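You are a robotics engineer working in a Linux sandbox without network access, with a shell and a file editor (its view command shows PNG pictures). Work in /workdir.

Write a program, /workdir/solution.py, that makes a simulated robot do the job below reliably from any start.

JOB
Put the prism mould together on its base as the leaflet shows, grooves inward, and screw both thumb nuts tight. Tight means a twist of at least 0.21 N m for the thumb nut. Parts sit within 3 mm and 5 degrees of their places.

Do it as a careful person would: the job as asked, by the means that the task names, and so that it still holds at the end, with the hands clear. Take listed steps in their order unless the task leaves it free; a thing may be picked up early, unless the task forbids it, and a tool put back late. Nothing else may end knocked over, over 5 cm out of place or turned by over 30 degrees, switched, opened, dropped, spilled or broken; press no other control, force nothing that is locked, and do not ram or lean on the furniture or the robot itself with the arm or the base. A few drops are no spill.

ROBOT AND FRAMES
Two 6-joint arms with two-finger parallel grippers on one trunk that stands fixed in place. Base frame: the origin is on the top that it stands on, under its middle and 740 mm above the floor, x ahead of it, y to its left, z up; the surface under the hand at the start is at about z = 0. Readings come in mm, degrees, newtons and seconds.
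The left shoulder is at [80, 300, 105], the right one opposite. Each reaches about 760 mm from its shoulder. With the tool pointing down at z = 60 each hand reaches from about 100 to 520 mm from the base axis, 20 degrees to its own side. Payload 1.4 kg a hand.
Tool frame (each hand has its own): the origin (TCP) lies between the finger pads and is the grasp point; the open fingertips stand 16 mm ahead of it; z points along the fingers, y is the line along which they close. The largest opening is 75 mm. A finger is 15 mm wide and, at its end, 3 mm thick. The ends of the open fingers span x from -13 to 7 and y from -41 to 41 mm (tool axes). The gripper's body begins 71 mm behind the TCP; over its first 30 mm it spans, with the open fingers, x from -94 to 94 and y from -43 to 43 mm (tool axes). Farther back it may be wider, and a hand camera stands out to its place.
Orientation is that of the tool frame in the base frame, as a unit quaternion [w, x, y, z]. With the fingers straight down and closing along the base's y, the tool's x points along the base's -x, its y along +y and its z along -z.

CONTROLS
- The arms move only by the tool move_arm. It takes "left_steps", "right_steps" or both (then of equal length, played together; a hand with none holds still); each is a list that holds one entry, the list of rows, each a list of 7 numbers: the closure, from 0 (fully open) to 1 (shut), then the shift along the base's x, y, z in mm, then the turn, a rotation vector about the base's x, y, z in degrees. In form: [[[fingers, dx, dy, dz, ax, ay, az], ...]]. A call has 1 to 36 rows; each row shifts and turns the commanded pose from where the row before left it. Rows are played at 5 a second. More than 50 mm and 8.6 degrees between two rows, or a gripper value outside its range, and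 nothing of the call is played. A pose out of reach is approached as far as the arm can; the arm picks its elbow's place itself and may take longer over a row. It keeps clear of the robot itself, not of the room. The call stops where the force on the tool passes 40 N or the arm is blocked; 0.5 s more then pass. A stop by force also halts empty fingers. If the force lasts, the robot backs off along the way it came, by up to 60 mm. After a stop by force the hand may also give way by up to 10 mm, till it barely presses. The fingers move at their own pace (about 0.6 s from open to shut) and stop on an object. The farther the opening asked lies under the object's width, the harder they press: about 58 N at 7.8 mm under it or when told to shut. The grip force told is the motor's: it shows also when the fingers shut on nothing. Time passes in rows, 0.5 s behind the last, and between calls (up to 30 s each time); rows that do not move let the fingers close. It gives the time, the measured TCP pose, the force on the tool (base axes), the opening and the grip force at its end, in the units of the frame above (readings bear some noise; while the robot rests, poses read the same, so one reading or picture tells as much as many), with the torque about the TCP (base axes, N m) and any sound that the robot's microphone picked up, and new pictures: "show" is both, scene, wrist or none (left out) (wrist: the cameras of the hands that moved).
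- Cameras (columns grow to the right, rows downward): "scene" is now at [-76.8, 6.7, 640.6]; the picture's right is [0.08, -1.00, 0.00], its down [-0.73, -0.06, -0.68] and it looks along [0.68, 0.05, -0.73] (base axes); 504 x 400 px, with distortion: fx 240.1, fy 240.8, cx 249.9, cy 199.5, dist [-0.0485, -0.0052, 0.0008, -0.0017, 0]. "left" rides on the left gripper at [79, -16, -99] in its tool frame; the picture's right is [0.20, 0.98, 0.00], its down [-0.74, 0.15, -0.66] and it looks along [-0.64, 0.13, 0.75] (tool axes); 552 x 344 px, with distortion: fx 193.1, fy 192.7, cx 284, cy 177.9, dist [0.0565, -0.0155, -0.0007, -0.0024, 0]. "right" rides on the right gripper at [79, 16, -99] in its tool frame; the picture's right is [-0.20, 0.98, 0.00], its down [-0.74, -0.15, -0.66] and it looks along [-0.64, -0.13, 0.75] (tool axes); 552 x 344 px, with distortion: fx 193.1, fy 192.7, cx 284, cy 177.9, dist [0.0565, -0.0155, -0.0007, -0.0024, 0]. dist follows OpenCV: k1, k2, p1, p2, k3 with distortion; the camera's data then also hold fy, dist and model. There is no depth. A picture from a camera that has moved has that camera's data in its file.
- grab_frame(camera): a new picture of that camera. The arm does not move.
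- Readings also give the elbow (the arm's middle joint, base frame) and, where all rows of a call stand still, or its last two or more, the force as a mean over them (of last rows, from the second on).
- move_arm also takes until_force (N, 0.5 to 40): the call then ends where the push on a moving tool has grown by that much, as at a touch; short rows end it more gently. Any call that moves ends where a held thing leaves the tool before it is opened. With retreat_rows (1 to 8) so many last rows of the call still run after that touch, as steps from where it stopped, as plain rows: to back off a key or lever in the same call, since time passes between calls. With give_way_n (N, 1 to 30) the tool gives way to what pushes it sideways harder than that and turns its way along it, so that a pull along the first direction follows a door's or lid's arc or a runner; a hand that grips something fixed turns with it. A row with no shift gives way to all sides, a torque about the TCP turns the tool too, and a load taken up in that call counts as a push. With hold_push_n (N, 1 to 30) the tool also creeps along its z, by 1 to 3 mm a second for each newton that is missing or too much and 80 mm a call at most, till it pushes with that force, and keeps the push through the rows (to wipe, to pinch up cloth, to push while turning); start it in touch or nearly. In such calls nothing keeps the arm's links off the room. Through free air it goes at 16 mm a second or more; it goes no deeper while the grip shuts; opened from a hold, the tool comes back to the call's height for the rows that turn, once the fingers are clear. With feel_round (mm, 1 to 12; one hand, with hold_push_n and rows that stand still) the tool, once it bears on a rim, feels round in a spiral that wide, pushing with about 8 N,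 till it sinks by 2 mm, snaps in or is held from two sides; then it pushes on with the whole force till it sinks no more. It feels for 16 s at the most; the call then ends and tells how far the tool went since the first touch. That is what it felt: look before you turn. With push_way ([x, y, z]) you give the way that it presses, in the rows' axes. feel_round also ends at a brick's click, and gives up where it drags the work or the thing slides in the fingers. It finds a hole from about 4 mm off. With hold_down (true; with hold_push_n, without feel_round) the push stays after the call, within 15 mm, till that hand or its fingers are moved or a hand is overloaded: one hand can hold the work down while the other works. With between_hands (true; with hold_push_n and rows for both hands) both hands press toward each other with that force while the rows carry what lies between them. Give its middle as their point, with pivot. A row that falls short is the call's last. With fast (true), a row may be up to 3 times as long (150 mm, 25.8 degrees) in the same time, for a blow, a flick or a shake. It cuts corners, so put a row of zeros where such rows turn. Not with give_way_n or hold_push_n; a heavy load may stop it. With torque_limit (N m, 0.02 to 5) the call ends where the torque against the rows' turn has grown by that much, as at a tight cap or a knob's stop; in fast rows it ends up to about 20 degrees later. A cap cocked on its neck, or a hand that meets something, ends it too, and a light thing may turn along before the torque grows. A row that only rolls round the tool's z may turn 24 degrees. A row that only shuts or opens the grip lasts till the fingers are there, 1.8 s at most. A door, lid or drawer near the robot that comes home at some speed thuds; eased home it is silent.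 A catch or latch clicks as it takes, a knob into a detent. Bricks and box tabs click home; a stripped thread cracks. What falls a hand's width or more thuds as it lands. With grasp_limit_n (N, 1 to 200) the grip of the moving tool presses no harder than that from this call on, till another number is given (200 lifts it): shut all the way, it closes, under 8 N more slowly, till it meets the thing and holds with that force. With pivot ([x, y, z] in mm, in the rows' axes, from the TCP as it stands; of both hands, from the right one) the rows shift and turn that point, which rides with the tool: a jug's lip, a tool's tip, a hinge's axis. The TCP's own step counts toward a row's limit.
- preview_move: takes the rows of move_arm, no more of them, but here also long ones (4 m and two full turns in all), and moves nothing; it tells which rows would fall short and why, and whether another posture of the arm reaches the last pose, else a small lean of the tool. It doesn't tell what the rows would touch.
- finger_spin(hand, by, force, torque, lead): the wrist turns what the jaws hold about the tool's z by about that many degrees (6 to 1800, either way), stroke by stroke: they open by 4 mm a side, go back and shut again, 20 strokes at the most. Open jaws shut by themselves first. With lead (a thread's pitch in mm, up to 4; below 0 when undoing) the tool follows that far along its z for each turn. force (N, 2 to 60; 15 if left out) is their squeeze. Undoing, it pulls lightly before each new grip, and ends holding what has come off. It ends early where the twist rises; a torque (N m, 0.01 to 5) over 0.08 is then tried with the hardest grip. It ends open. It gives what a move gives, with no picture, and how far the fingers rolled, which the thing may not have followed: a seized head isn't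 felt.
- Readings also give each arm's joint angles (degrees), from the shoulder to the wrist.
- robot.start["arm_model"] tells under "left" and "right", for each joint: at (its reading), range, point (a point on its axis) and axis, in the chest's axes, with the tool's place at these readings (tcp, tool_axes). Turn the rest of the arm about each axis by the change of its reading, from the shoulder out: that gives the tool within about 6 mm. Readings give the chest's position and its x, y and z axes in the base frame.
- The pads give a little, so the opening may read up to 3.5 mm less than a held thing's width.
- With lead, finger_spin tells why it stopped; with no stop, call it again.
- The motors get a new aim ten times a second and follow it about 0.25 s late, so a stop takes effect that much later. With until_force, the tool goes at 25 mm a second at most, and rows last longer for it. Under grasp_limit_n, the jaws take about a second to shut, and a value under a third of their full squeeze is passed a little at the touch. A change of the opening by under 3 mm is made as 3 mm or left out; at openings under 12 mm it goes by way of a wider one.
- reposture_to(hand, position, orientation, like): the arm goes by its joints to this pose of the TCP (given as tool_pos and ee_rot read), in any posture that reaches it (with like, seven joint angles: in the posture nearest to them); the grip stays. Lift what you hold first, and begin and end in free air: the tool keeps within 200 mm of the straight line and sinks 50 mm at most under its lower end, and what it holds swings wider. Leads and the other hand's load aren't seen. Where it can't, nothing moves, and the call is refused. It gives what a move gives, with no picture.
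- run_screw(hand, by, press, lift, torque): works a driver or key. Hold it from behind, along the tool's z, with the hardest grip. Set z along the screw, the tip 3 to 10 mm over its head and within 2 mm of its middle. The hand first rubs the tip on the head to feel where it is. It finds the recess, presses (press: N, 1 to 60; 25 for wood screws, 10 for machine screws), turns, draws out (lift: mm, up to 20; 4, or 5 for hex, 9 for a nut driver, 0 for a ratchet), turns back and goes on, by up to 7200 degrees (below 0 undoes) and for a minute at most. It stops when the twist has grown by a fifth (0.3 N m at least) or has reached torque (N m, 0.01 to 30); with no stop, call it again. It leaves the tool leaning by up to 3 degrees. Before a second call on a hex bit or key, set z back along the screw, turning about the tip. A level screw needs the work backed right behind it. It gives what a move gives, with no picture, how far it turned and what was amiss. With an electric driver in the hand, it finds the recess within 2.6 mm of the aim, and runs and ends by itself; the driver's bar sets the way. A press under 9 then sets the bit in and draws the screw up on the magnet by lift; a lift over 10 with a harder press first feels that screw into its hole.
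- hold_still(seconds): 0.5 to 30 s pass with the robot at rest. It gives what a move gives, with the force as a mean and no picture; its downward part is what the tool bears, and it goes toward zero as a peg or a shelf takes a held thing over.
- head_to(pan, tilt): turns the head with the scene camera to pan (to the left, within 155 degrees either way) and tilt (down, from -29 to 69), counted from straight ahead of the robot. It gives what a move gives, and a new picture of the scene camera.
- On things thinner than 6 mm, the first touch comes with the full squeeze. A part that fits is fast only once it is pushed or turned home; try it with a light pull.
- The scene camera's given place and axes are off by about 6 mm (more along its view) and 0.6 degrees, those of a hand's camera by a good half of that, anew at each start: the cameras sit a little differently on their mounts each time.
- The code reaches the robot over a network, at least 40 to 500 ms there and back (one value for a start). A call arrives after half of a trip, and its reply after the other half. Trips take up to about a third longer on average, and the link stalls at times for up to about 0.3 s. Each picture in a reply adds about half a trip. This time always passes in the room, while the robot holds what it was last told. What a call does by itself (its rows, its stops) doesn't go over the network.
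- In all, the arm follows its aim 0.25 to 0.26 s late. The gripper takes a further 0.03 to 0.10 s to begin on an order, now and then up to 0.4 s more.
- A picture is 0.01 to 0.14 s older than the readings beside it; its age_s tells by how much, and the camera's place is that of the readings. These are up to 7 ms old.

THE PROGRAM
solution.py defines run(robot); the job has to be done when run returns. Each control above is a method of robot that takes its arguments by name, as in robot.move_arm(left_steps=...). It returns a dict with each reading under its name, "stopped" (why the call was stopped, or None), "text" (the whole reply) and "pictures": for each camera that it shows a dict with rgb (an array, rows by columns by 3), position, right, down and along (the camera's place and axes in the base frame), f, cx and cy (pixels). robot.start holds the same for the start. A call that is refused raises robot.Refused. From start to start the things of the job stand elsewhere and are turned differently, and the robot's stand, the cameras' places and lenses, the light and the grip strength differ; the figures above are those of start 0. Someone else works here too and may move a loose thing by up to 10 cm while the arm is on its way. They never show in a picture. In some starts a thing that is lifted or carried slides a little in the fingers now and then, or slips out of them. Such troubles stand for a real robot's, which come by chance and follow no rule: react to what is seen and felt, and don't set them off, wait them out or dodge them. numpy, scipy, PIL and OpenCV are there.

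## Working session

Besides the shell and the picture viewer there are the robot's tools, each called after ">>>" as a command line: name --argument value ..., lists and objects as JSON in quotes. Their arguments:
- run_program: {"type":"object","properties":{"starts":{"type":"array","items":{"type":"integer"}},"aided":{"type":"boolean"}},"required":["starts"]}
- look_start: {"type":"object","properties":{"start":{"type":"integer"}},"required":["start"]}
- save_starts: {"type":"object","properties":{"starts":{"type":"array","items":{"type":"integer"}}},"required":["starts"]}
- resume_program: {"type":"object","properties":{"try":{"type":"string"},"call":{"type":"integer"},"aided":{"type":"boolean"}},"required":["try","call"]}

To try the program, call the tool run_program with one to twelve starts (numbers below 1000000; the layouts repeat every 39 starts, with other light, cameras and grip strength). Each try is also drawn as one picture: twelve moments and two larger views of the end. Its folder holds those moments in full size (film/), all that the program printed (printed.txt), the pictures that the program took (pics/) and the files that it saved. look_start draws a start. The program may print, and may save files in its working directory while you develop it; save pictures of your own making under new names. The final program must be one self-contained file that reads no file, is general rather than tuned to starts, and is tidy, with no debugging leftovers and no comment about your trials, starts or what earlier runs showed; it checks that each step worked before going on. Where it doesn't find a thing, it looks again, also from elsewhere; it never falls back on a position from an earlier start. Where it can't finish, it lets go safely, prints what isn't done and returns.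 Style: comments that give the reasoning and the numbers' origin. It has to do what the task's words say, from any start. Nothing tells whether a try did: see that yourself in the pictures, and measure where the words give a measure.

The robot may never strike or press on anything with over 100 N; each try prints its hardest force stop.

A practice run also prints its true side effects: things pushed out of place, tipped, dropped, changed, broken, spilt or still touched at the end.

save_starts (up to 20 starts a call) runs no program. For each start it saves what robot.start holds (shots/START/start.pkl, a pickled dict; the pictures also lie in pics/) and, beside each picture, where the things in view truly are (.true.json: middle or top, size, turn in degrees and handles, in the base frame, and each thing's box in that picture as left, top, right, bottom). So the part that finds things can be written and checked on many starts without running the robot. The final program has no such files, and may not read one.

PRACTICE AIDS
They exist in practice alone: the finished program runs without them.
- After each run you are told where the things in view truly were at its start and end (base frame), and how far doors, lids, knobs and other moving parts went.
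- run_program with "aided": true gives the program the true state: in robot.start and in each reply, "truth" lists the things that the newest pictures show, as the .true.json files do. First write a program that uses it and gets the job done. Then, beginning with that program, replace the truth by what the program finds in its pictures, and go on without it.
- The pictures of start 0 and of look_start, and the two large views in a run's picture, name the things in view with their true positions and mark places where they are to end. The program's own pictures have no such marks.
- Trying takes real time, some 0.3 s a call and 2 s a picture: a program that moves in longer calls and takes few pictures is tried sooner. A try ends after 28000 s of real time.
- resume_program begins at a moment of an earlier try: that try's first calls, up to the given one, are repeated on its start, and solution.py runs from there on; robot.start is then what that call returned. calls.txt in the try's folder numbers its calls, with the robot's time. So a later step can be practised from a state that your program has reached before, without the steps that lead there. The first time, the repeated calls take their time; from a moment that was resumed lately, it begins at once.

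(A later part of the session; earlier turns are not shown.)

>>> run_program --starts '[96,98,99,101,102,103,105,106,107,108,128,175]' --aided false

```text
start 96: the program ran to its end; ended at 1996 s after 837 calls; force stops 0; side effects: none; picture: runs/039_start96/film.png
truly, at the start (base frame, mm): prism mould base middle [359.0, 44.0, 51.0], turned -94.0 degrees; mould wall middle [290.0, 326.0, 24.0], turned -90.0 degrees; mould wall middle [340.0, 334.0, 24.0], turned -90.0 degrees; mould wall middle [390.0, 326.0, 24.0], turned -90.0 degrees; mould wall middle [440.0, 334.0, 24.0], turned -90.0 degrees; grooved end plate middle [240.0, 330.0, 24.0], turned 0.0 degrees; grooved end plate middle [238.0, -280.0, 24.0], turned 0.0 degrees; filling hopper middle [398.0, -280.0, 18.0], turned -90.0 degrees; spacer collar middle [283.0, -180.0, 16.0], turned -90.0 degrees; spacer collar middle [283.0, -245.0, 16.0], turned -90.0 degrees; thumb nut middle [283.0, -315.0, 12.0], turned -90.0 degrees; thumb nut middle [283.0, -380.0, 12.0], turned -90.0 degrees; wall tray middle [345.0, 330.0, 6.0], turned -90.0 degrees; hopper tray middle [345.0, -280.0, 6.0], turned -90.0 degrees; prism mould leaflet middle [605.0, 40.0, 133.0], turned -90.0 degrees
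truly, at the end (base frame, mm): prism mould base middle [359.0, 44.0, 51.0], turned -94.0 degrees; mould wall middle [334.0, 46.0, 30.0], turned 86.0 degrees; mould wall middle [284.0, 49.0, 30.0], turned 86.0 degrees; mould wall middle [434.0, 38.0, 30.0], turned 86.0 degrees; mould wall middle [384.0, 43.0, 30.0], turned 86.0 degrees; grooved end plate middle [364.0, 130.0, 30.0], turned 86.0 degrees; grooved end plate middle [353.0, -42.0, 30.0], turned -94.0 degrees; filling hopper middle [359.0, 44.0, 64.0], turned -94.0 degrees; spacer collar middle [350.0, -74.0, 70.0], turned -165.0 degrees; spacer collar middle [367.0, 161.0, 70.0], turned 91.0 degrees; thumb nut middle [351.0, -74.0, 90.0], turned -149.0 degrees; thumb nut middle [367.0, 162.0, 90.0], turned 79.0 degrees; wall tray middle [345.0, 330.0, 6.0], turned -90.0 degrees; hopper tray middle [345.0, -280.0, 6.0], turned -90.0 degrees; delivery note middle [440.0, -765.0, 122.0], its own corners [[327.0, -704.0, 122.0], [345.0, -851.0, 122.0], [553.0, -826.0, 122.0], [535.0, -679.0, 122.0]], 100% lying open; chest of test sheets this tuesday drawer middle [375.0, -766.0, -101.0], slid to 0.0 (shut 0.0, open 260.0)
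truly, parts that move: chest of test sheets this monday drawer slides from 0 (shut) to 260 (open) mm: 0 at the start, 0 to 0 on the way, 0 at the end; chest of test sheets this tuesday drawer slides from 0 (shut) to 260 (open) mm: 0 at the start, 0 to 0 on the way, 0 at the end

start 98: the program ran to its end; ended at 1687 s after 706 calls; force stops 0; side effects: none; picture: runs/039_start98/film.png
truly, at the start (base frame, mm): prism mould base middle [363.0, 43.0, 51.0], turned -93.0 degrees; mould wall middle [290.0, 326.0, 24.0], turned -90.0 degrees; mould wall middle [340.0, 334.0, 24.0], turned -90.0 degrees; mould wall middle [390.0, 326.0, 24.0], turned -90.0 degrees; mould wall middle [440.0, 334.0, 24.0], turned -90.0 degrees; grooved end plate middle [240.0, 330.0, 24.0], turned 0.0 degrees; grooved end plate middle [238.0, -280.0, 24.0], turned 0.0 degrees; filling hopper middle [398.0, -280.0, 18.0], turned -90.0 degrees; spacer collar middle [283.0, -180.0, 16.0], turned -90.0 degrees; spacer collar middle [283.0, -245.0, 16.0], turned -90.0 degrees; thumb nut middle [283.0, -315.0, 12.0], turned -90.0 degrees; thumb nut middle [283.0, -380.0, 12.0], turned -90.0 degrees; wall tray middle [345.0, 330.0, 6.0], turned -90.0 degrees; hopper tray middle [345.0, -280.0, 6.0], turned -90.0 degrees; prism mould leaflet middle [602.0, 28.0, 133.0], turned -91.0 degrees
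truly, at the end (base frame, mm): prism mould base middle [363.0, 43.0, 51.0], turned -93.0 degrees; mould wall middle [338.0, 45.0, 30.0], turned 87.0 degrees; mould wall middle [387.0, 43.0, 30.0], turned 87.0 degrees; mould wall middle [437.0, 38.0, 30.0], turned 86.0 degrees; mould wall middle [287.0, 48.0, 30.0], turned 87.0 degrees; grooved end plate middle [368.0, 130.0, 30.0], turned 87.0 degrees; grooved end plate middle [357.0, -42.0, 30.0], turned -94.0 degrees; filling hopper middle [363.0, 43.0, 64.0], turned -94.0 degrees; spacer collar middle [355.0, -75.0, 70.0], turned -73.0 degrees; spacer collar middle [370.0, 161.0, 70.0], turned -76.0 degrees; thumb nut middle [356.0, -74.0, 90.0], turned -166.0 degrees; thumb nut middle [370.0, 161.0, 90.0], turned -73.0 degrees; wall tray middle [345.0, 330.0, 6.0], turned -90.0 degrees; hopper tray middle [345.0, -280.0, 6.0], turned -90.0 degrees; chest of test sheets this monday drawer middle [375.0, -766.0, 24.0], slid to 0.0 (shut 0.0, open 260.0); delivery note middle [440.0, -765.0, 122.0], its own corners [[327.0, -704.0, 122.0], [345.0, -851.0, 122.0], [553.0, -826.0, 122.0], [535.0, -679.0, 122.0]], 100% lying open
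truly, parts that move: chest of test sheets this monday drawer slides from 0 (shut) to 260 (open) mm: 0 at the start, 0 to 0 on the way, 0 at the end; chest of test sheets this tuesday drawer slides from 0 (shut) to 260 (open) mm: 0 at the start, 0 to 0 on the way, 0 at the end

start 99: the program ran to its end; ended at 1461 s after 696 calls; force stops 0; side effects: none; picture: runs/039_start99/film.png
truly, at the start (base frame, mm): prism mould base middle [350.0, 49.0, 51.0], turned -88.0 degrees; mould wall middle [290.0, 326.0, 24.0], turned -90.0 degrees; mould wall middle [340.0, 334.0, 24.0], turned -90.0 degrees; mould wall middle [390.0, 326.0, 24.0], turned -90.0 degrees; mould wall middle [440.0, 334.0, 24.0], turned -90.0 degrees; grooved end plate middle [240.0, 330.0, 24.0], turned 0.0 degrees; grooved end plate middle [238.0, -280.0, 24.0], turned 0.0 degrees; filling hopper middle [398.0, -280.0, 18.0], turned -90.0 degrees; spacer collar middle [295.0, -179.0, 16.0], turned 95.0 degrees; spacer collar middle [283.0, -245.0, 16.0], turned -90.0 degrees; thumb nut middle [283.0, -315.0, 12.0], turned -90.0 degrees; thumb nut middle [283.0, -380.0, 12.0], turned -90.0 degrees; wall tray middle [345.0, 330.0, 6.0], turned -90.0 degrees; hopper tray middle [345.0, -280.0, 6.0], turned -90.0 degrees; prism mould leaflet middle [605.0, 40.0, 133.0], turned -90.0 degrees
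truly, at the end (base frame, mm): prism mould base middle [350.0, 49.0, 51.0], turned -88.0 degrees; mould wall middle [324.0, 48.0, 30.0], turned 92.0 degrees; mould wall middle [374.0, 50.0, 30.0], turned 92.0 degrees; mould wall middle [424.0, 52.0, 30.0], turned 92.0 degrees; mould wall middle [274.0, 47.0, 30.0], turned 92.0 degrees; grooved end plate middle [346.0, 135.0, 30.0], turned 92.0 degrees; grooved end plate middle [353.0, -37.0, 30.0], turned -88.0 degrees; filling hopper middle [349.0, 49.0, 64.0], turned -88.0 degrees; spacer collar middle [354.0, -69.0, 70.0], turned 121.0 degrees; spacer collar middle [345.0, 167.0, 70.0], turned 48.0 degrees; thumb nut middle [354.0, -69.0, 90.0], turned 54.0 degrees; thumb nut middle [346.0, 167.0, 90.0], turned -26.0 degrees; wall tray middle [345.0, 330.0, 6.0], turned -90.0 degrees; hopper tray middle [345.0, -280.0, 6.0], turned -90.0 degrees; chest of test sheets this monday drawer middle [375.0, -766.0, 24.0], slid to 0.0 (shut 0.0, open 260.0); delivery note middle [440.0, -765.0, 122.0], its own corners [[327.0, -704.0, 122.0], [345.0, -851.0, 122.0], [553.0, -826.0, 122.0], [535.0, -679.0, 122.0]], 100% lying open
truly, parts that move: chest of test sheets this monday drawer slides from 0 (shut) to 260 (open) mm: 0 at the start, 0 to 0 on the way, 0 at the end; chest of test sheets this tuesday drawer slides from 0 (shut) to 260 (open) mm: 0 at the start, 0 to 0 on the way, 0 at the end

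start 101: the program ran to its end; ended at 1841 s after 912 calls; force stops 0; side effects: none; picture: runs/039_start101/film.png
truly, at the start (base frame, mm): prism mould base middle [338.0, 54.0, 51.0], turned -91.0 degrees; mould wall middle [290.0, 326.0, 24.0], turned -90.0 degrees; mould wall middle [340.0, 334.0, 24.0], turned -90.0 degrees; mould wall middle [390.0, 326.0, 24.0], turned -90.0 degrees; mould wall middle [440.0, 334.0, 24.0], turned -90.0 degrees; grooved end plate middle [240.0, 330.0, 24.0], turned 0.0 degrees; grooved end plate middle [238.0, -280.0, 24.0], turned 0.0 degrees; filling hopper middle [398.0, -280.0, 18.0], turned -90.0 degrees; spacer collar middle [289.0, -205.0, 16.0], turned -69.0 degrees; spacer collar middle [283.0, -245.0, 16.0], turned -90.0 degrees; thumb nut middle [283.0, -315.0, 12.0], turned -90.0 degrees; thumb nut middle [283.0, -380.0, 12.0], turned -90.0 degrees; wall tray middle [345.0, 330.0, 6.0], turned -90.0 degrees; hopper tray middle [345.0, -280.0, 6.0], turned -90.0 degrees; prism mould leaflet middle [605.0, 40.0, 133.0], turned -90.0 degrees
truly, at the end (base frame, mm): prism mould base middle [338.0, 54.0, 51.0], turned -91.0 degrees; mould wall middle [313.0, 54.0, 30.0], turned -91.0 degrees; mould wall middle [363.0, 54.0, 30.0], turned 89.0 degrees; mould wall middle [413.0, 53.0, 30.0], turned 89.0 degrees; mould wall middle [263.0, 56.0, 30.0], turned 89.0 degrees; grooved end plate middle [340.0, 140.0, 30.0], turned 89.0 degrees; grooved end plate middle [337.0, -32.0, 30.0], turned -91.0 degrees; filling hopper middle [338.0, 55.0, 64.0], turned -91.0 degrees; spacer collar middle [336.0, -64.0, 70.0], turned 13.0 degrees; spacer collar middle [339.0, 172.0, 70.0], turned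 9.0 degrees; thumb nut middle [337.0, -64.0, 90.0], turned 45.0 degrees; thumb nut middle [340.0, 172.0, 90.0], turned -3.0 degrees; wall tray middle [345.0, 330.0, 6.0], turned -90.0 degrees; hopper tray middle [345.0, -280.0, 6.0], turned -90.0 degrees; chest of test sheets this monday drawer middle [375.0, -766.0, 24.0], slid to 0.0 (shut 0.0, open 260.0); delivery note middle [440.0, -765.0, 122.0], its own corners [[327.0, -704.0, 122.0], [345.0, -851.0, 122.0], [553.0, -826.0, 122.0], [535.0, -679.0, 122.0]], 100% lying open
truly, parts that move: chest of test sheets this monday drawer slides from 0 (shut) to 260 (open) mm: 0 at the start, 0 to 0 on the way, 0 at the end; platform scale tare button slides from 0 (shut) to 2 (open) mm: -0 at the start, -0 to -0 on the way, -0 at the end; chest of test sheets this tuesday drawer slides from 0 (shut) to 260 (open) mm: 0 at the start, 0 to 0 on the way, 0 at the end
Trouble: stopped in row 6 (left hand): the held thing left the tool; the commanded pose is now the measured one
Trouble: stopped in row 5 (left hand): the held thing left the tool; the commanded pose is now the measured one

start 102: the program ran to its end; ended at 1549 s after 656 calls; force stops 0; side effects: none; picture: runs/039_start102/film.png
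truly, at the start (base frame, mm): prism mould base middle [272.0, 82.0, 51.0], turned -86.0 degrees; mould wall middle [240.0, 376.0, 24.0], turned -90.0 degrees; mould wall middle [290.0, 384.0, 24.0], turned -90.0 degrees; mould wall middle [340.0, 376.0, 24.0], turned -90.0 degrees; mould wall middle [390.0, 384.0, 24.0], turned -90.0 degrees; grooved end plate middle [190.0, 380.0, 24.0], turned 0.0 degrees; grooved end plate middle [188.0, -230.0, 24.0], turned 0.0 degrees; filling hopper middle [348.0, -230.0, 18.0], turned -90.0 degrees; spacer collar middle [233.0, -159.0, 16.0], turned -173.0 degrees; spacer collar middle [233.0, -195.0, 16.0], turned -90.0 degrees; thumb nut middle [233.0, -265.0, 12.0], turned -90.0 degrees; thumb nut middle [233.0, -330.0, 12.0], turned -90.0 degrees; hopper tray middle [295.0, -230.0, 6.0], turned -90.0 degrees; wall tray middle [295.0, 380.0, 6.0], turned -90.0 degrees; prism mould leaflet middle [550.0, 65.0, 133.0], turned -90.0 degrees; platform scale tare button middle [790.0, -343.0, -5.0], slid to -0.0 (shut 0.0, open 2.0)
truly, at the end (base frame, mm): prism mould base middle [272.0, 81.0, 51.0], turned -86.0 degrees; mould wall middle [296.0, 84.0, 30.0], turned 94.0 degrees; mould wall middle [247.0, 80.0, 30.0], turned 94.0 degrees; mould wall middle [346.0, 87.0, 30.0], turned 94.0 degrees; mould wall middle [197.0, 78.0, 30.0], turned 93.0 degrees; grooved end plate middle [266.0, 168.0, 30.0], turned 94.0 degrees; grooved end plate middle [277.0, -4.0, 30.0], turned -86.0 degrees; filling hopper middle [272.0, 81.0, 64.0], turned -87.0 degrees; spacer collar middle [279.0, -37.0, 70.0], turned -169.0 degrees; spacer collar middle [264.0, 199.0, 70.0], turned -40.0 degrees; thumb nut middle [280.0, -36.0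, 90.0], turned -164.0 degrees; thumb nut middle [265.0, 199.0, 90.0], turned -4.0 degrees; wall tray middle [295.0, 380.0, 6.0], turned -90.0 degrees; hopper tray middle [295.0, -230.0, 6.0], turned -90.0 degrees; chest of test sheets this monday drawer middle [325.0, -716.0, 24.0], slid to 0.0 (shut 0.0, open 260.0); delivery note middle [390.0, -715.0, 122.0], its own corners [[277.0, -654.0, 122.0], [295.0, -801.0, 122.0], [503.0, -776.0, 122.0], [485.0, -629.0, 122.0]], 100% lying open
truly, parts that move: platform scale tare button slides from 0 (shut) to 2 (open) mm: -0 at the start, -0 to -0 on the way, -0 at the end; chest of test sheets this monday drawer slides from 0 (shut) to 260 (open) mm: 0 at the start, 0 to 0 on the way, 0 at the end; chest of test sheets this tuesday drawer slides from 0 (shut) to 260 (open) mm: 0 at the start, 0 to 0 on the way, 0 at the end
Trouble: stopped in row 6 (left hand): the held thing left the tool; the commanded pose is now the measured one

start 103: the program ran to its end; ended at 1793 s after 684 calls; force stops 0; side effects: none; picture: runs/039_start103/film.png
truly, at the start (base frame, mm): prism mould base middle [288.0, 78.0, 51.0], turned -88.0 degrees; mould wall middle [240.0, 376.0, 24.0], turned -90.0 degrees; mould wall middle [290.0, 384.0, 24.0], turned -90.0 degrees; mould wall middle [340.0, 376.0, 24.0], turned -90.0 degrees; mould wall middle [390.0, 384.0, 24.0], turned -90.0 degrees; grooved end plate middle [190.0, 380.0, 24.0], turned 0.0 degrees; grooved end plate middle [188.0, -230.0, 24.0], turned 0.0 degrees; filling hopper middle [348.0, -230.0, 18.0], turned -90.0 degrees; spacer collar middle [233.0, -157.0, 16.0], turned 93.0 degrees; spacer collar middle [233.0, -195.0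, 16.0], turned -90.0 degrees; thumb nut middle [233.0, -265.0, 12.0], turned -90.0 degrees; thumb nut middle [233.0, -330.0, 12.0], turned -90.0 degrees; hopper tray middle [295.0, -230.0, 6.0], turned -90.0 degrees; wall tray middle [295.0, 380.0, 6.0], turned -90.0 degrees; prism mould leaflet middle [555.0, 90.0, 133.0], turned -90.0 degrees; platform scale tare button middle [790.0, -343.0, -5.0], slid to -0.0 (shut 0.0, open 2.0)
truly, at the end (base frame, mm): prism mould base middle [288.0, 78.0, 51.0], turned -88.0 degrees; mould wall middle [262.0, 76.0, 30.0], turned 92.0 degrees; mould wall middle [312.0, 79.0, 30.0], turned 92.0 degrees; mould wall middle [362.0, 80.0, 30.0], turned 92.0 degrees; mould wall middle [212.0, 76.0, 30.0], turned 92.0 degrees; grooved end plate middle [284.0, 164.0, 30.0], turned 92.0 degrees; grooved end plate middle [291.0, -8.0, 30.0], turned -88.0 degrees; filling hopper middle [288.0, 77.0, 64.0], turned -88.0 degrees; spacer collar middle [292.0, -41.0, 70.0], turned 119.0 degrees; spacer collar middle [283.0, 195.0, 70.0], turned -35.0 degrees; thumb nut middle [292.0, -40.0, 90.0], turned 15.0 degrees; thumb nut middle [283.0, 195.0, 90.0], turned -3.0 degrees; wall tray middle [295.0, 380.0, 6.0], turned -90.0 degrees; hopper tray middle [295.0, -230.0, 6.0], turned -90.0 degrees; chest of test sheets this monday drawer middle [325.0, -716.0, 24.0], slid to 0.0 (shut 0.0, open 260.0); delivery note middle [390.0, -715.0, 122.0], its own corners [[277.0, -654.0, 122.0], [295.0, -801.0, 122.0], [503.0, -776.0, 122.0], [485.0, -629.0, 122.0]], 100% lying open
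truly, parts that move: platform scale tare button slides from 0 (shut) to 2 (open) mm: -0 at the start, -0 to -0 on the way, -0 at the end; chest of test sheets this monday drawer slides from 0 (shut) to 260 (open) mm: 0 at the start, 0 to 0 on the way, 0 at the end; chest of test sheets this tuesday drawer slides from 0 (shut) to 260 (open) mm: 0 at the start, 0 to 0 on the way, 0 at the end
Trouble: the collar is not where it was expected

start 105: the program ran to its end; ended at 1578 s after 771 calls; force stops 0; side effects: none; picture: runs/039_start105/film.png
truly, at the start (base frame, mm): prism mould base middle [344.0, 29.0, 51.0], turned -94.0 degrees; mould wall middle [290.0, 326.0, 24.0], turned -90.0 degrees; mould wall middle [340.0, 334.0, 24.0], turned -90.0 degrees; mould wall middle [390.0, 326.0, 24.0], turned -90.0 degrees; mould wall middle [440.0, 334.0, 24.0], turned -90.0 degrees; grooved end plate middle [240.0, 330.0, 24.0], turned 0.0 degrees; grooved end plate middle [238.0, -280.0, 24.0], turned 0.0 degrees; filling hopper middle [398.0, -280.0, 18.0], turned -90.0 degrees; spacer collar middle [283.0, -180.0, 16.0], turned -90.0 degrees; spacer collar middle [283.0, -245.0, 16.0], turned -90.0 degrees; thumb nut middle [283.0, -315.0, 12.0], turned -90.0 degrees; thumb nut middle [283.0, -380.0, 12.0], turned -90.0 degrees; wall tray middle [345.0, 330.0, 6.0], turned -90.0 degrees; hopper tray middle [345.0, -280.0, 6.0], turned -90.0 degrees; prism mould leaflet middle [601.0, 21.0, 133.0], turned -89.0 degrees
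truly, at the end (base frame, mm): prism mould base middle [344.0, 29.0, 51.0], turned -94.0 degrees; mould wall middle [318.0, 31.0, 30.0], turned 86.0 degrees; mould wall middle [368.0, 29.0, 30.0], turned 86.0 degrees; mould wall middle [418.0, 24.0, 30.0], turned 86.0 degrees; mould wall middle [268.0, 35.0, 30.0], turned 87.0 degrees; grooved end plate middle [349.0, 116.0, 30.0], turned 86.0 degrees; grooved end plate middle [338.0, -56.0, 30.0], turned -94.0 degrees; filling hopper middle [344.0, 30.0, 64.0], turned -94.0 degrees; spacer collar middle [336.0, -89.0, 70.0], turned -135.0 degrees; spacer collar middle [351.0, 148.0, 70.0], turned 32.0 degrees; thumb nut middle [336.0, -88.0, 90.0], turned 11.0 degrees; thumb nut middle [351.0, 147.0, 90.0], turned -27.0 degrees; wall tray middle [345.0, 330.0, 6.0], turned -90.0 degrees; hopper tray middle [345.0, -280.0, 6.0], turned -90.0 degrees; delivery note middle [440.0, -765.0, 122.0], its own corners [[327.0, -704.0, 122.0], [345.0, -851.0, 122.0], [553.0, -826.0, 122.0], [535.0, -679.0, 122.0]], 100% lying open; chest of test sheets this tuesday drawer middle [375.0, -766.0, -101.0], slid to 0.0 (shut 0.0, open 260.0)
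truly, parts that move: chest of test sheets this monday drawer slides from 0 (shut) to 260 (open) mm: 0 at the start, 0 to 0 on the way, 0 at the end; chest of test sheets this tuesday drawer slides from 0 (shut) to 260 (open) mm: 0 at the start, 0 to 0 on the way, 0 at the end

start 106: the program ran to its end; ended at 1443 s after 656 calls; force stops 0; side effects: none; picture: runs/039_start106/film.png
truly, at the start (base frame, mm): prism mould base middle [322.0, 34.0, 51.0], turned -94.0 degrees; mould wall middle [290.0, 326.0, 24.0], turned -90.0 degrees; mould wall middle [347.0, 356.0, 24.0], turned 92.0 degrees; mould wall middle [390.0, 326.0, 24.0], turned -90.0 degrees; mould wall middle [440.0, 334.0, 24.0], turned -90.0 degrees; grooved end plate middle [240.0, 330.0, 24.0], turned 0.0 degrees; grooved end plate middle [238.0, -280.0, 24.0], turned 0.0 degrees; filling hopper middle [398.0, -280.0, 18.0], turned -90.0 degrees; spacer collar middle [270.0, -195.0, 16.0], turned -92.0 degrees; spacer collar middle [283.0, -245.0, 16.0], turned -90.0 degrees; thumb nut middle [283.0, -315.0, 12.0], turned -90.0 degrees; thumb nut middle [283.0, -380.0, 12.0], turned -90.0 degrees; wall tray middle [345.0, 330.0, 6.0], turned -90.0 degrees; hopper tray middle [345.0, -280.0, 6.0], turned -90.0 degrees; prism mould leaflet middle [605.0, 40.0, 133.0], turned -90.0 degrees
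truly, at the end (base frame, mm): prism mould base middle [322.0, 34.0, 51.0], turned -94.0 degrees; mould wall middle [347.0, 32.0, 30.0], turned 87.0 degrees; mould wall middle [297.0, 36.0, 30.0], turned -94.0 degrees; mould wall middle [397.0, 29.0, 30.0], turned 86.0 degrees; mould wall middle [247.0, 39.0, 30.0], turned 86.0 degrees; grooved end plate middle [328.0, 120.0, 30.0], turned 86.0 degrees; grooved end plate middle [317.0, -52.0, 30.0], turned -94.0 degrees; filling hopper middle [322.0, 35.0, 64.0], turned -94.0 degrees; spacer collar middle [313.0, -84.0, 70.0], turned -137.0 degrees; spacer collar middle [330.0, 152.0, 70.0], turned 42.0 degrees; thumb nut middle [314.0, -84.0, 90.0], turned -6.0 degrees; thumb nut middle [330.0, 152.0, 90.0], turned -60.0 degrees; wall tray middle [345.0, 330.0, 6.0], turned -90.0 degrees; hopper tray middle [345.0, -280.0, 6.0], turned -90.0 degrees; chest of test sheets this tuesday drawer middle [375.0, -766.0, -101.0], slid to 0.0 (shut 0.0, open 260.0)
truly, parts that move: chest of test sheets this monday drawer slides from 0 (shut) to 260 (open) mm: 0 at the start, 0 to 0 on the way, 0 at the end; platform scale tare button slides from 0 (shut) to 2 (open) mm: -0 at the start, -0 to -0 on the way, -0 at the end; chest of test sheets this tuesday drawer slides from 0 (shut) to 260 (open) mm: 0 at the start, 0 to 0 on the way, 0 at the end
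Trouble: the collar is not where it was expected

start 107: the program ran to its end; ended at 1988 s after 841 calls; force stops 0; side effects: none; picture: runs/039_start107/film.png
truly, at the start (base frame, mm): prism mould base middle [327.0, 52.0, 51.0], turned -94.0 degrees; mould wall middle [290.0, 326.0, 24.0], turned -90.0 degrees; mould wall middle [340.0, 334.0, 24.0], turned -90.0 degrees; mould wall middle [390.0, 326.0, 24.0], turned -90.0 degrees; mould wall middle [440.0, 334.0, 24.0], turned -90.0 degrees; grooved end plate middle [240.0, 330.0, 24.0], turned 0.0 degrees; grooved end plate middle [238.0, -280.0, 24.0], turned 0.0 degrees; filling hopper middle [398.0, -280.0, 18.0], turned -90.0 degrees; spacer collar middle [283.0, -180.0, 16.0], turned -90.0 degrees; spacer collar middle [283.0, -245.0, 16.0], turned -90.0 degrees; thumb nut middle [283.0, -315.0, 12.0], turned -90.0 degrees; thumb nut middle [283.0, -380.0, 12.0], turned -90.0 degrees; wall tray middle [345.0, 330.0, 6.0], turned -90.0 degrees; hopper tray middle [345.0, -280.0, 6.0], turned -90.0 degrees; prism mould leaflet middle [602.0, 51.0, 133.0], turned -91.0 degrees
truly, at the end (base frame, mm): prism mould base middle [327.0, 52.0, 51.0], turned -94.0 degrees; mould wall middle [352.0, 51.0, 30.0], turned 86.0 degrees; mould wall middle [302.0, 54.0, 30.0], turned 86.0 degrees; mould wall middle [402.0, 48.0, 30.0], turned 87.0 degrees; mould wall middle [252.0, 58.0, 30.0], turned 86.0 degrees; grooved end plate middle [333.0, 138.0, 30.0], turned 86.0 degrees; grooved end plate middle [322.0, -34.0, 30.0], turned -94.0 degrees; filling hopper middle [327.0, 52.0, 64.0], turned -94.0 degrees; spacer collar middle [319.0, -66.0, 70.0], turned -72.0 degrees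; spacer collar middle [335.0, 170.0, 70.0], turned 12.0 degrees; thumb nut middle [320.0, -66.0, 90.0], turned -4.0 degrees; thumb nut middle [335.0, 170.0, 90.0], turned -12.0 degrees; wall tray middle [345.0, 330.0, 6.0], turned -90.0 degrees; hopper tray middle [345.0, -280.0, 6.0], turned -90.0 degrees; delivery note middle [440.0, -765.0, 122.0], its own corners [[327.0, -704.0, 122.0], [345.0, -851.0, 122.0], [553.0, -826.0, 122.0], [535.0, -679.0, 122.0]], 100% lying open; chest of test sheets this tuesday drawer middle [375.0, -766.0, -101.0], slid to 0.0 (shut 0.0, open 260.0)
truly, parts that move: chest of test sheets this monday drawer slides from 0 (shut) to 260 (open) mm: 0 at the start, 0 to 0 on the way, 0 at the end; chest of test sheets this tuesday drawer slides from 0 (shut) to 260 (open) mm: 0 at the start, 0 to 0 on the way, 0 at the end
Trouble: the collar is not where it was expected

start 108: the program ran to its end; ended at 1561 s after 767 calls; force stops 0; side effects: none; picture: runs/039_start108/film.png
truly, at the start (base frame, mm): prism mould base middle [277.0, 91.0, 51.0], turned -99.0 degrees; mould wall middle [240.0, 376.0, 24.0], turned -90.0 degrees; mould wall middle [290.0, 384.0, 24.0], turned -90.0 degrees; mould wall middle [340.0, 376.0, 24.0], turned -90.0 degrees; mould wall middle [390.0, 384.0, 24.0], turned -90.0 degrees; grooved end plate middle [190.0, 380.0, 24.0], turned 0.0 degrees; grooved end plate middle [188.0, -230.0, 24.0], turned 0.0 degrees; filling hopper middle [348.0, -230.0, 18.0], turned -90.0 degrees; spacer collar middle [233.0, -149.0, 16.0], turned 66.0 degrees; spacer collar middle [233.0, -195.0, 16.0], turned -90.0 degrees; thumb nut middle [233.0, -265.0, 12.0], turned -90.0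 degrees; thumb nut middle [233.0, -330.0, 12.0], turned -90.0 degrees; hopper tray middle [295.0, -230.0, 6.0], turned -90.0 degrees; wall tray middle [295.0, 380.0, 6.0], turned -90.0 degrees; prism mould leaflet middle [548.0, 73.0, 133.0], turned -90.0 degrees; platform scale tare button middle [790.0, -343.0, -5.0], slid to -0.0 (shut 0.0, open 2.0)
truly, at the end (base frame, mm): prism mould base middle [277.0, 91.0, 51.0], turned -99.0 degrees; mould wall middle [302.0, 87.0, 30.0], turned 82.0 degrees; mould wall middle [253.0, 95.0, 30.0], turned 82.0 degrees; mould wall middle [352.0, 80.0, 30.0], turned 81.0 degrees; mould wall middle [204.0, 103.0, 30.0], turned 82.0 degrees; grooved end plate middle [290.0, 176.0, 30.0], turned 81.0 degrees; grooved end plate middle [265.0, 6.0, 30.0], turned -99.0 degrees; filling hopper middle [278.0, 90.0, 64.0], turned -99.0 degrees; spacer collar middle [259.0, -26.0, 70.0], turned 156.0 degrees; spacer collar middle [295.0, 207.0, 70.0], turned -53.0 degrees; thumb nut middle [260.0, -26.0, 90.0], turned 18.0 degrees; thumb nut middle [295.0, 207.0, 90.0], turned 5.0 degrees; wall tray middle [295.0, 380.0, 6.0], turned -90.0 degrees; hopper tray middle [295.0, -230.0, 6.0], turned -90.0 degrees; chest of test sheets this monday drawer middle [325.0, -716.0, 24.0], slid to 0.0 (shut 0.0, open 260.0); delivery note middle [390.0, -715.0, 122.0], its own corners [[277.0, -654.0, 122.0], [295.0, -801.0, 122.0], [503.0, -776.0, 122.0], [485.0, -629.0, 122.0]], 100% lying open
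truly, parts that move: platform scale tare button slides from 0 (shut) to 2 (open) mm: -0 at the start, -0 to -0 on the way, -0 at the end; chest of test sheets this monday drawer slides from 0 (shut) to 260 (open) mm: 0 at the start, 0 to 0 on the way, 0 at the end; chest of test sheets this tuesday drawer slides from 0 (shut) to 260 (open) mm: 0 at the start, 0 to 0 on the way, 0 at the end

start 128: the program ran to its end; ended at 1542 s after 684 calls; force stops 0; side effects: none; picture: runs/039_start128/film.png
truly, at the start (base frame, mm): prism mould base middle [309.0, 38.0, 51.0], turned -87.0 degrees; mould wall middle [290.0, 326.0, 24.0], turned -90.0 degrees; mould wall middle [340.0, 334.0, 24.0], turned -90.0 degrees; mould wall middle [390.0, 326.0, 24.0], turned -90.0 degrees; mould wall middle [440.0, 334.0, 24.0], turned -90.0 degrees; grooved end plate middle [240.0, 330.0, 24.0], turned 0.0 degrees; grooved end plate middle [238.0, -280.0, 24.0], turned 0.0 degrees; filling hopper middle [398.0, -280.0, 18.0], turned -90.0 degrees; spacer collar middle [283.0, -180.0, 16.0], turned -90.0 degrees; spacer collar middle [283.0, -245.0, 16.0], turned -90.0 degrees; thumb nut middle [283.0, -315.0, 12.0], turned -90.0 degrees; thumb nut middle [283.0, -380.0, 12.0], turned -90.0 degrees; wall tray middle [345.0, 330.0, 6.0], turned -90.0 degrees; hopper tray middle [345.0, -280.0, 6.0], turned -90.0 degrees; prism mould leaflet middle [605.0, 40.0, 133.0], turned -90.0 degrees
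truly, at the end (base frame, mm): prism mould base middle [309.0, 38.0, 51.0], turned -87.0 degrees; mould wall middle [334.0, 40.0, 30.0], turned 93.0 degrees; mould wall middle [284.0, 37.0, 30.0], turned 93.0 degrees; mould wall middle [384.0, 42.0, 30.0], turned 93.0 degrees; mould wall middle [234.0, 35.0, 30.0], turned 93.0 degrees; grooved end plate middle [304.0, 124.0, 30.0], turned 93.0 degrees; grooved end plate middle [314.0, -48.0, 30.0], turned -87.0 degrees; filling hopper middle [310.0, 38.0, 64.0], turned -87.0 degrees; spacer collar middle [315.0, -80.0, 70.0], turned -8.0 degrees; spacer collar middle [303.0, 156.0, 70.0], turned 10.0 degrees; thumb nut middle [316.0, -80.0, 90.0], turned 17.0 degrees; thumb nut middle [303.0, 156.0, 90.0], turned -3.0 degrees; wall tray middle [345.0, 330.0, 6.0], turned -90.0 degrees; hopper tray middle [345.0, -280.0, 6.0], turned -90.0 degrees; delivery note middle [440.0, -765.0, 122.0], its own corners [[327.0, -704.0, 122.0], [345.0, -851.0, 122.0], [553.0, -826.0, 122.0], [535.0, -679.0, 122.0]], 100% lying open; chest of test sheets this tuesday drawer middle [375.0, -766.0, -101.0], slid to 0.0 (shut 0.0, open 260.0)
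truly, parts that move: chest of test sheets this monday drawer slides from 0 (shut) to 260 (open) mm: 0 at the start, 0 to 0 on the way, 0 at the end; chest of test sheets this tuesday drawer slides from 0 (shut) to 260 (open) mm: 0 at the start, 0 to 0 on the way, 0 at the end

start 175: the program ran to its end; ended at 1649 s after 589 calls; force stops 0; side effects: none; picture: runs/039_start175/film.png
truly, at the start (base frame, mm): prism mould base middle [324.0, 52.0, 51.0], turned -90.0 degrees; mould wall middle [290.0, 326.0, 24.0], turned -90.0 degrees; mould wall middle [340.0, 334.0, 24.0], turned -90.0 degrees; mould wall middle [390.0, 326.0, 24.0], turned -90.0 degrees; mould wall middle [448.0, 301.0, 24.0], turned -86.0 degrees; grooved end plate middle [240.0, 330.0, 24.0], turned 0.0 degrees; grooved end plate middle [238.0, -280.0, 24.0], turned 0.0 degrees; filling hopper middle [398.0, -280.0, 18.0], turned -90.0 degrees; spacer collar middle [283.0, -180.0, 16.0], turned -90.0 degrees; spacer collar middle [283.0, -245.0, 16.0], turned -90.0 degrees; thumb nut middle [283.0, -380.0, 12.0], turned -90.0 degrees; wall tray middle [345.0, 330.0, 6.0], turned -90.0 degrees; hopper tray middle [345.0, -280.0, 6.0], turned -90.0 degrees; prism mould leaflet middle [603.0, 81.0, 133.0], turned -91.0 degrees
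truly, at the end (base frame, mm): prism mould base middle [324.0, 52.0, 51.0], turned -90.0 degrees; mould wall middle [298.0, 53.0, 30.0], turned 90.0 degrees; mould wall middle [249.0, 53.0, 30.0], turned 90.0 degrees; mould wall middle [348.0, 52.0, 30.0], turned 90.0 degrees; mould wall middle [399.0, 52.0, 30.0], turned -90.0 degrees; grooved end plate middle [324.0, 138.0, 30.0], turned 90.0 degrees; grooved end plate middle [323.0, -35.0, 30.0], turned -90.0 degrees; filling hopper middle [324.0, 52.0, 64.0], turned -91.0 degrees; spacer collar middle [323.0, -66.0, 70.0], turned -62.0 degrees; spacer collar middle [324.0, 170.0, 70.0], turned 48.0 degrees; thumb nut middle [185.0, -327.0, 8.0], turned -114.0 degrees; thumb nut middle [323.0, -66.0, 91.0], turned -134.0 degrees; wall tray middle [345.0, 330.0, 6.0], turned -90.0 degrees; hopper tray middle [346.0, -280.0, 6.0], turned -90.0 degrees; chest of test sheets this monday drawer middle [375.0, -766.0, 24.0], slid to 0.0 (shut 0.0, open 260.0); delivery note middle [440.0, -765.0, 122.0], its own corners [[327.0, -704.0, 122.0], [345.0, -851.0, 122.0], [553.0, -826.0, 122.0], [535.0, -679.0, 122.0]], 100% lying open
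truly, parts that move: chest of test sheets this monday drawer slides from 0 (shut) to 260 (open) mm: 0 at the start, 0 to 0 on the way, 0 at the end; chest of test sheets this tuesday drawer slides from 0 (shut) to 260 (open) mm: 0 at the start, 0 to 0 on the way, 0 at the end
Trouble: the collar is not where it was expected
Trouble: stopped in row 5 (right hand): the held thing left the tool; the commanded pose is now the measured one
Trouble: the hand does not get round the nut
Trouble: the hand does not get round the nut
Trouble: the hand does not get round the nut
Trouble: the hand does not get round the nut
Trouble: the hand does not get round the nut
Trouble: the hand does not get round the nut
Trouble: a pose is out of reach
Not done: put the nut at 1 in its place; screw the nut at 1 down; tighten both nuts
```

```bash
cd /workdir && grep -n "grab_frame\|reposture" runs/039_start175/calls.txt; ls runs/039_start175/pics/*.png | xargs -n1 basename | awk -F_ '$1>440' | tr '\n' ' '; echo; grep -E "choose .* nut|Trouble|grasp miss|STEP \('nut" runs/030_start19/dev.txt runs/029_start19/dev.txt | tail -40 | cut -c1-170
```

```text
5:5 11.1 s grab_frame
320:320 787.5 s grab_frame
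448:448 1207.0 s reposture_to
451:451 1212.4 s grab_frame
472:472 1278.3 s grab_frame
493:493 1340.9 s grab_frame
514:514 1406.0 s grab_frame
535:535 1472.3 s grab_frame
556:556 1534.2 s grab_frame
577:577 1600.9 s grab_frame
587:587 1641.5 s reposture_to
445_right.png 450_right.png 457_right.png 463_right.png 468_right.png 475_right.png 480_right.png 486_right.png 491_right.png 494_right.png 496_right.png 498_right.png 502_right.png 508_scene.png 510_left.png 513_right.png 515_right.png 516_right.png 518_right.png 520_right.png 522_right.png 530_scene.png 532_left.png 535_right.png 537_right.png 538_right.png 540_right.png 542_right.png 544_right.png 551_scene.png 553_left.png 556_right.png 558_right.png 559_right.png 561_right.png 563_right.png 565_right.png 572_scene.png 574_left.png 577_right.png 579_right.png 580_right.png 582_right.png 584_right.png 586_right.png 593_scene.png 595_left.png 598_right.png 600_right.png 601_right.png 603_right.png 605_right.png 607_right.png 614_scene.png 616_left.png 619_right.png 621_right.png 622_right.png 624_right.png 626_right.png 628_right.png 635_scene.png 637_left.png 640_right.png 642_right.png 643_right.png 
```

View /workdir/runs/039_start175/film.png

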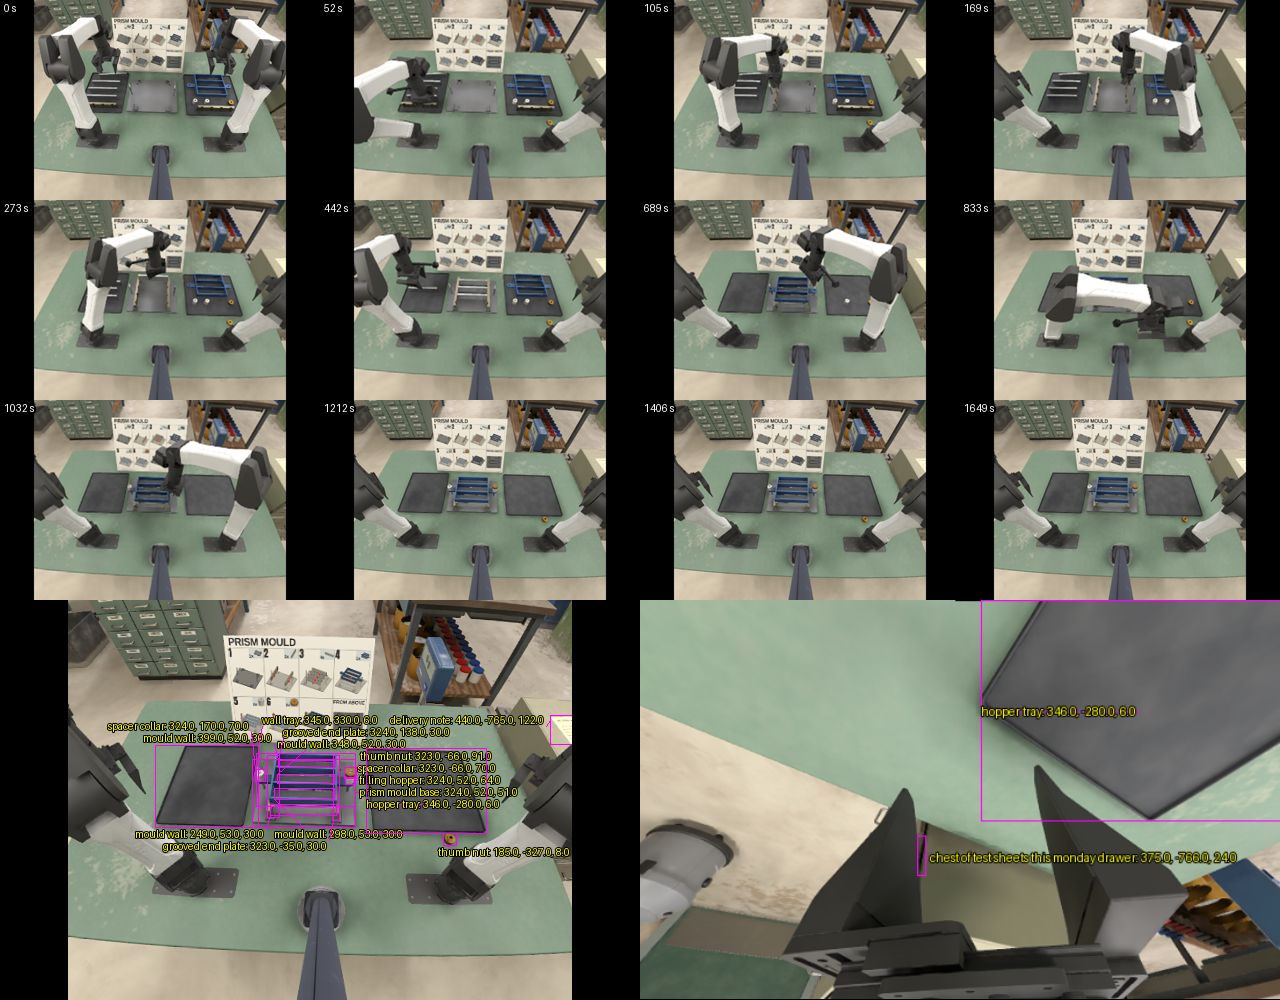

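```bash
cd /workdir; ls; cmp solution.py old/solution_final2.py && echo same; wc -l solution.py; ls runs | tail -15
```

```text
__pycache__
build.sh
collect.py
dev.py
dev_stub.py
devrun.py
dropdata.py
drops.pkl
droptest.py
ds.py
dv.py
e1.py
e2.py
e3.py
e4.py
e5.py
e6.py
e7.py
ed.py
ef.py
ev.py
exp.py
kin.py
main.py
misseat.py
mock.py
mock2.py
mock3.py
mods.py
off.py
old
ov.py
pics
probe.py
replay.py
rl.py
runs
sh.py
shots
sm.sh
solution.py
src
start0
t1.py
t10.py
t11.py
t12.py
t2.py
t20.py
t21.py
t22.py
t23.py
t24.py
t25.py
t26.py
t27.py
t28.py
t29.py
t3.py
t30.py
t31.py
t32.py
t33.py
t34.py
t35.py
t36.py
t37.py
t38.py
t39.py
t4.py
t40.py
t41.py
t42.py
t43.py
t44.py
t45.py
t46.py
t47.py
t48.py
t49.py
t5.py
t50.py
t51.py
t52.py
t53.py
t54.py
t55.py
t56.py
t57.py
t58.py
t6.py
t7.py
t8.py
t9.py
tidy.py
tl.py
topple.py
v
z.py
same
1997 solution.py
038_start87
038_start89
038_start93
039_start101
039_start102
039_start103
039_start105
039_start106
039_start107
039_start108
039_start128
039_start175
039_start96
039_start98
039_start99
```

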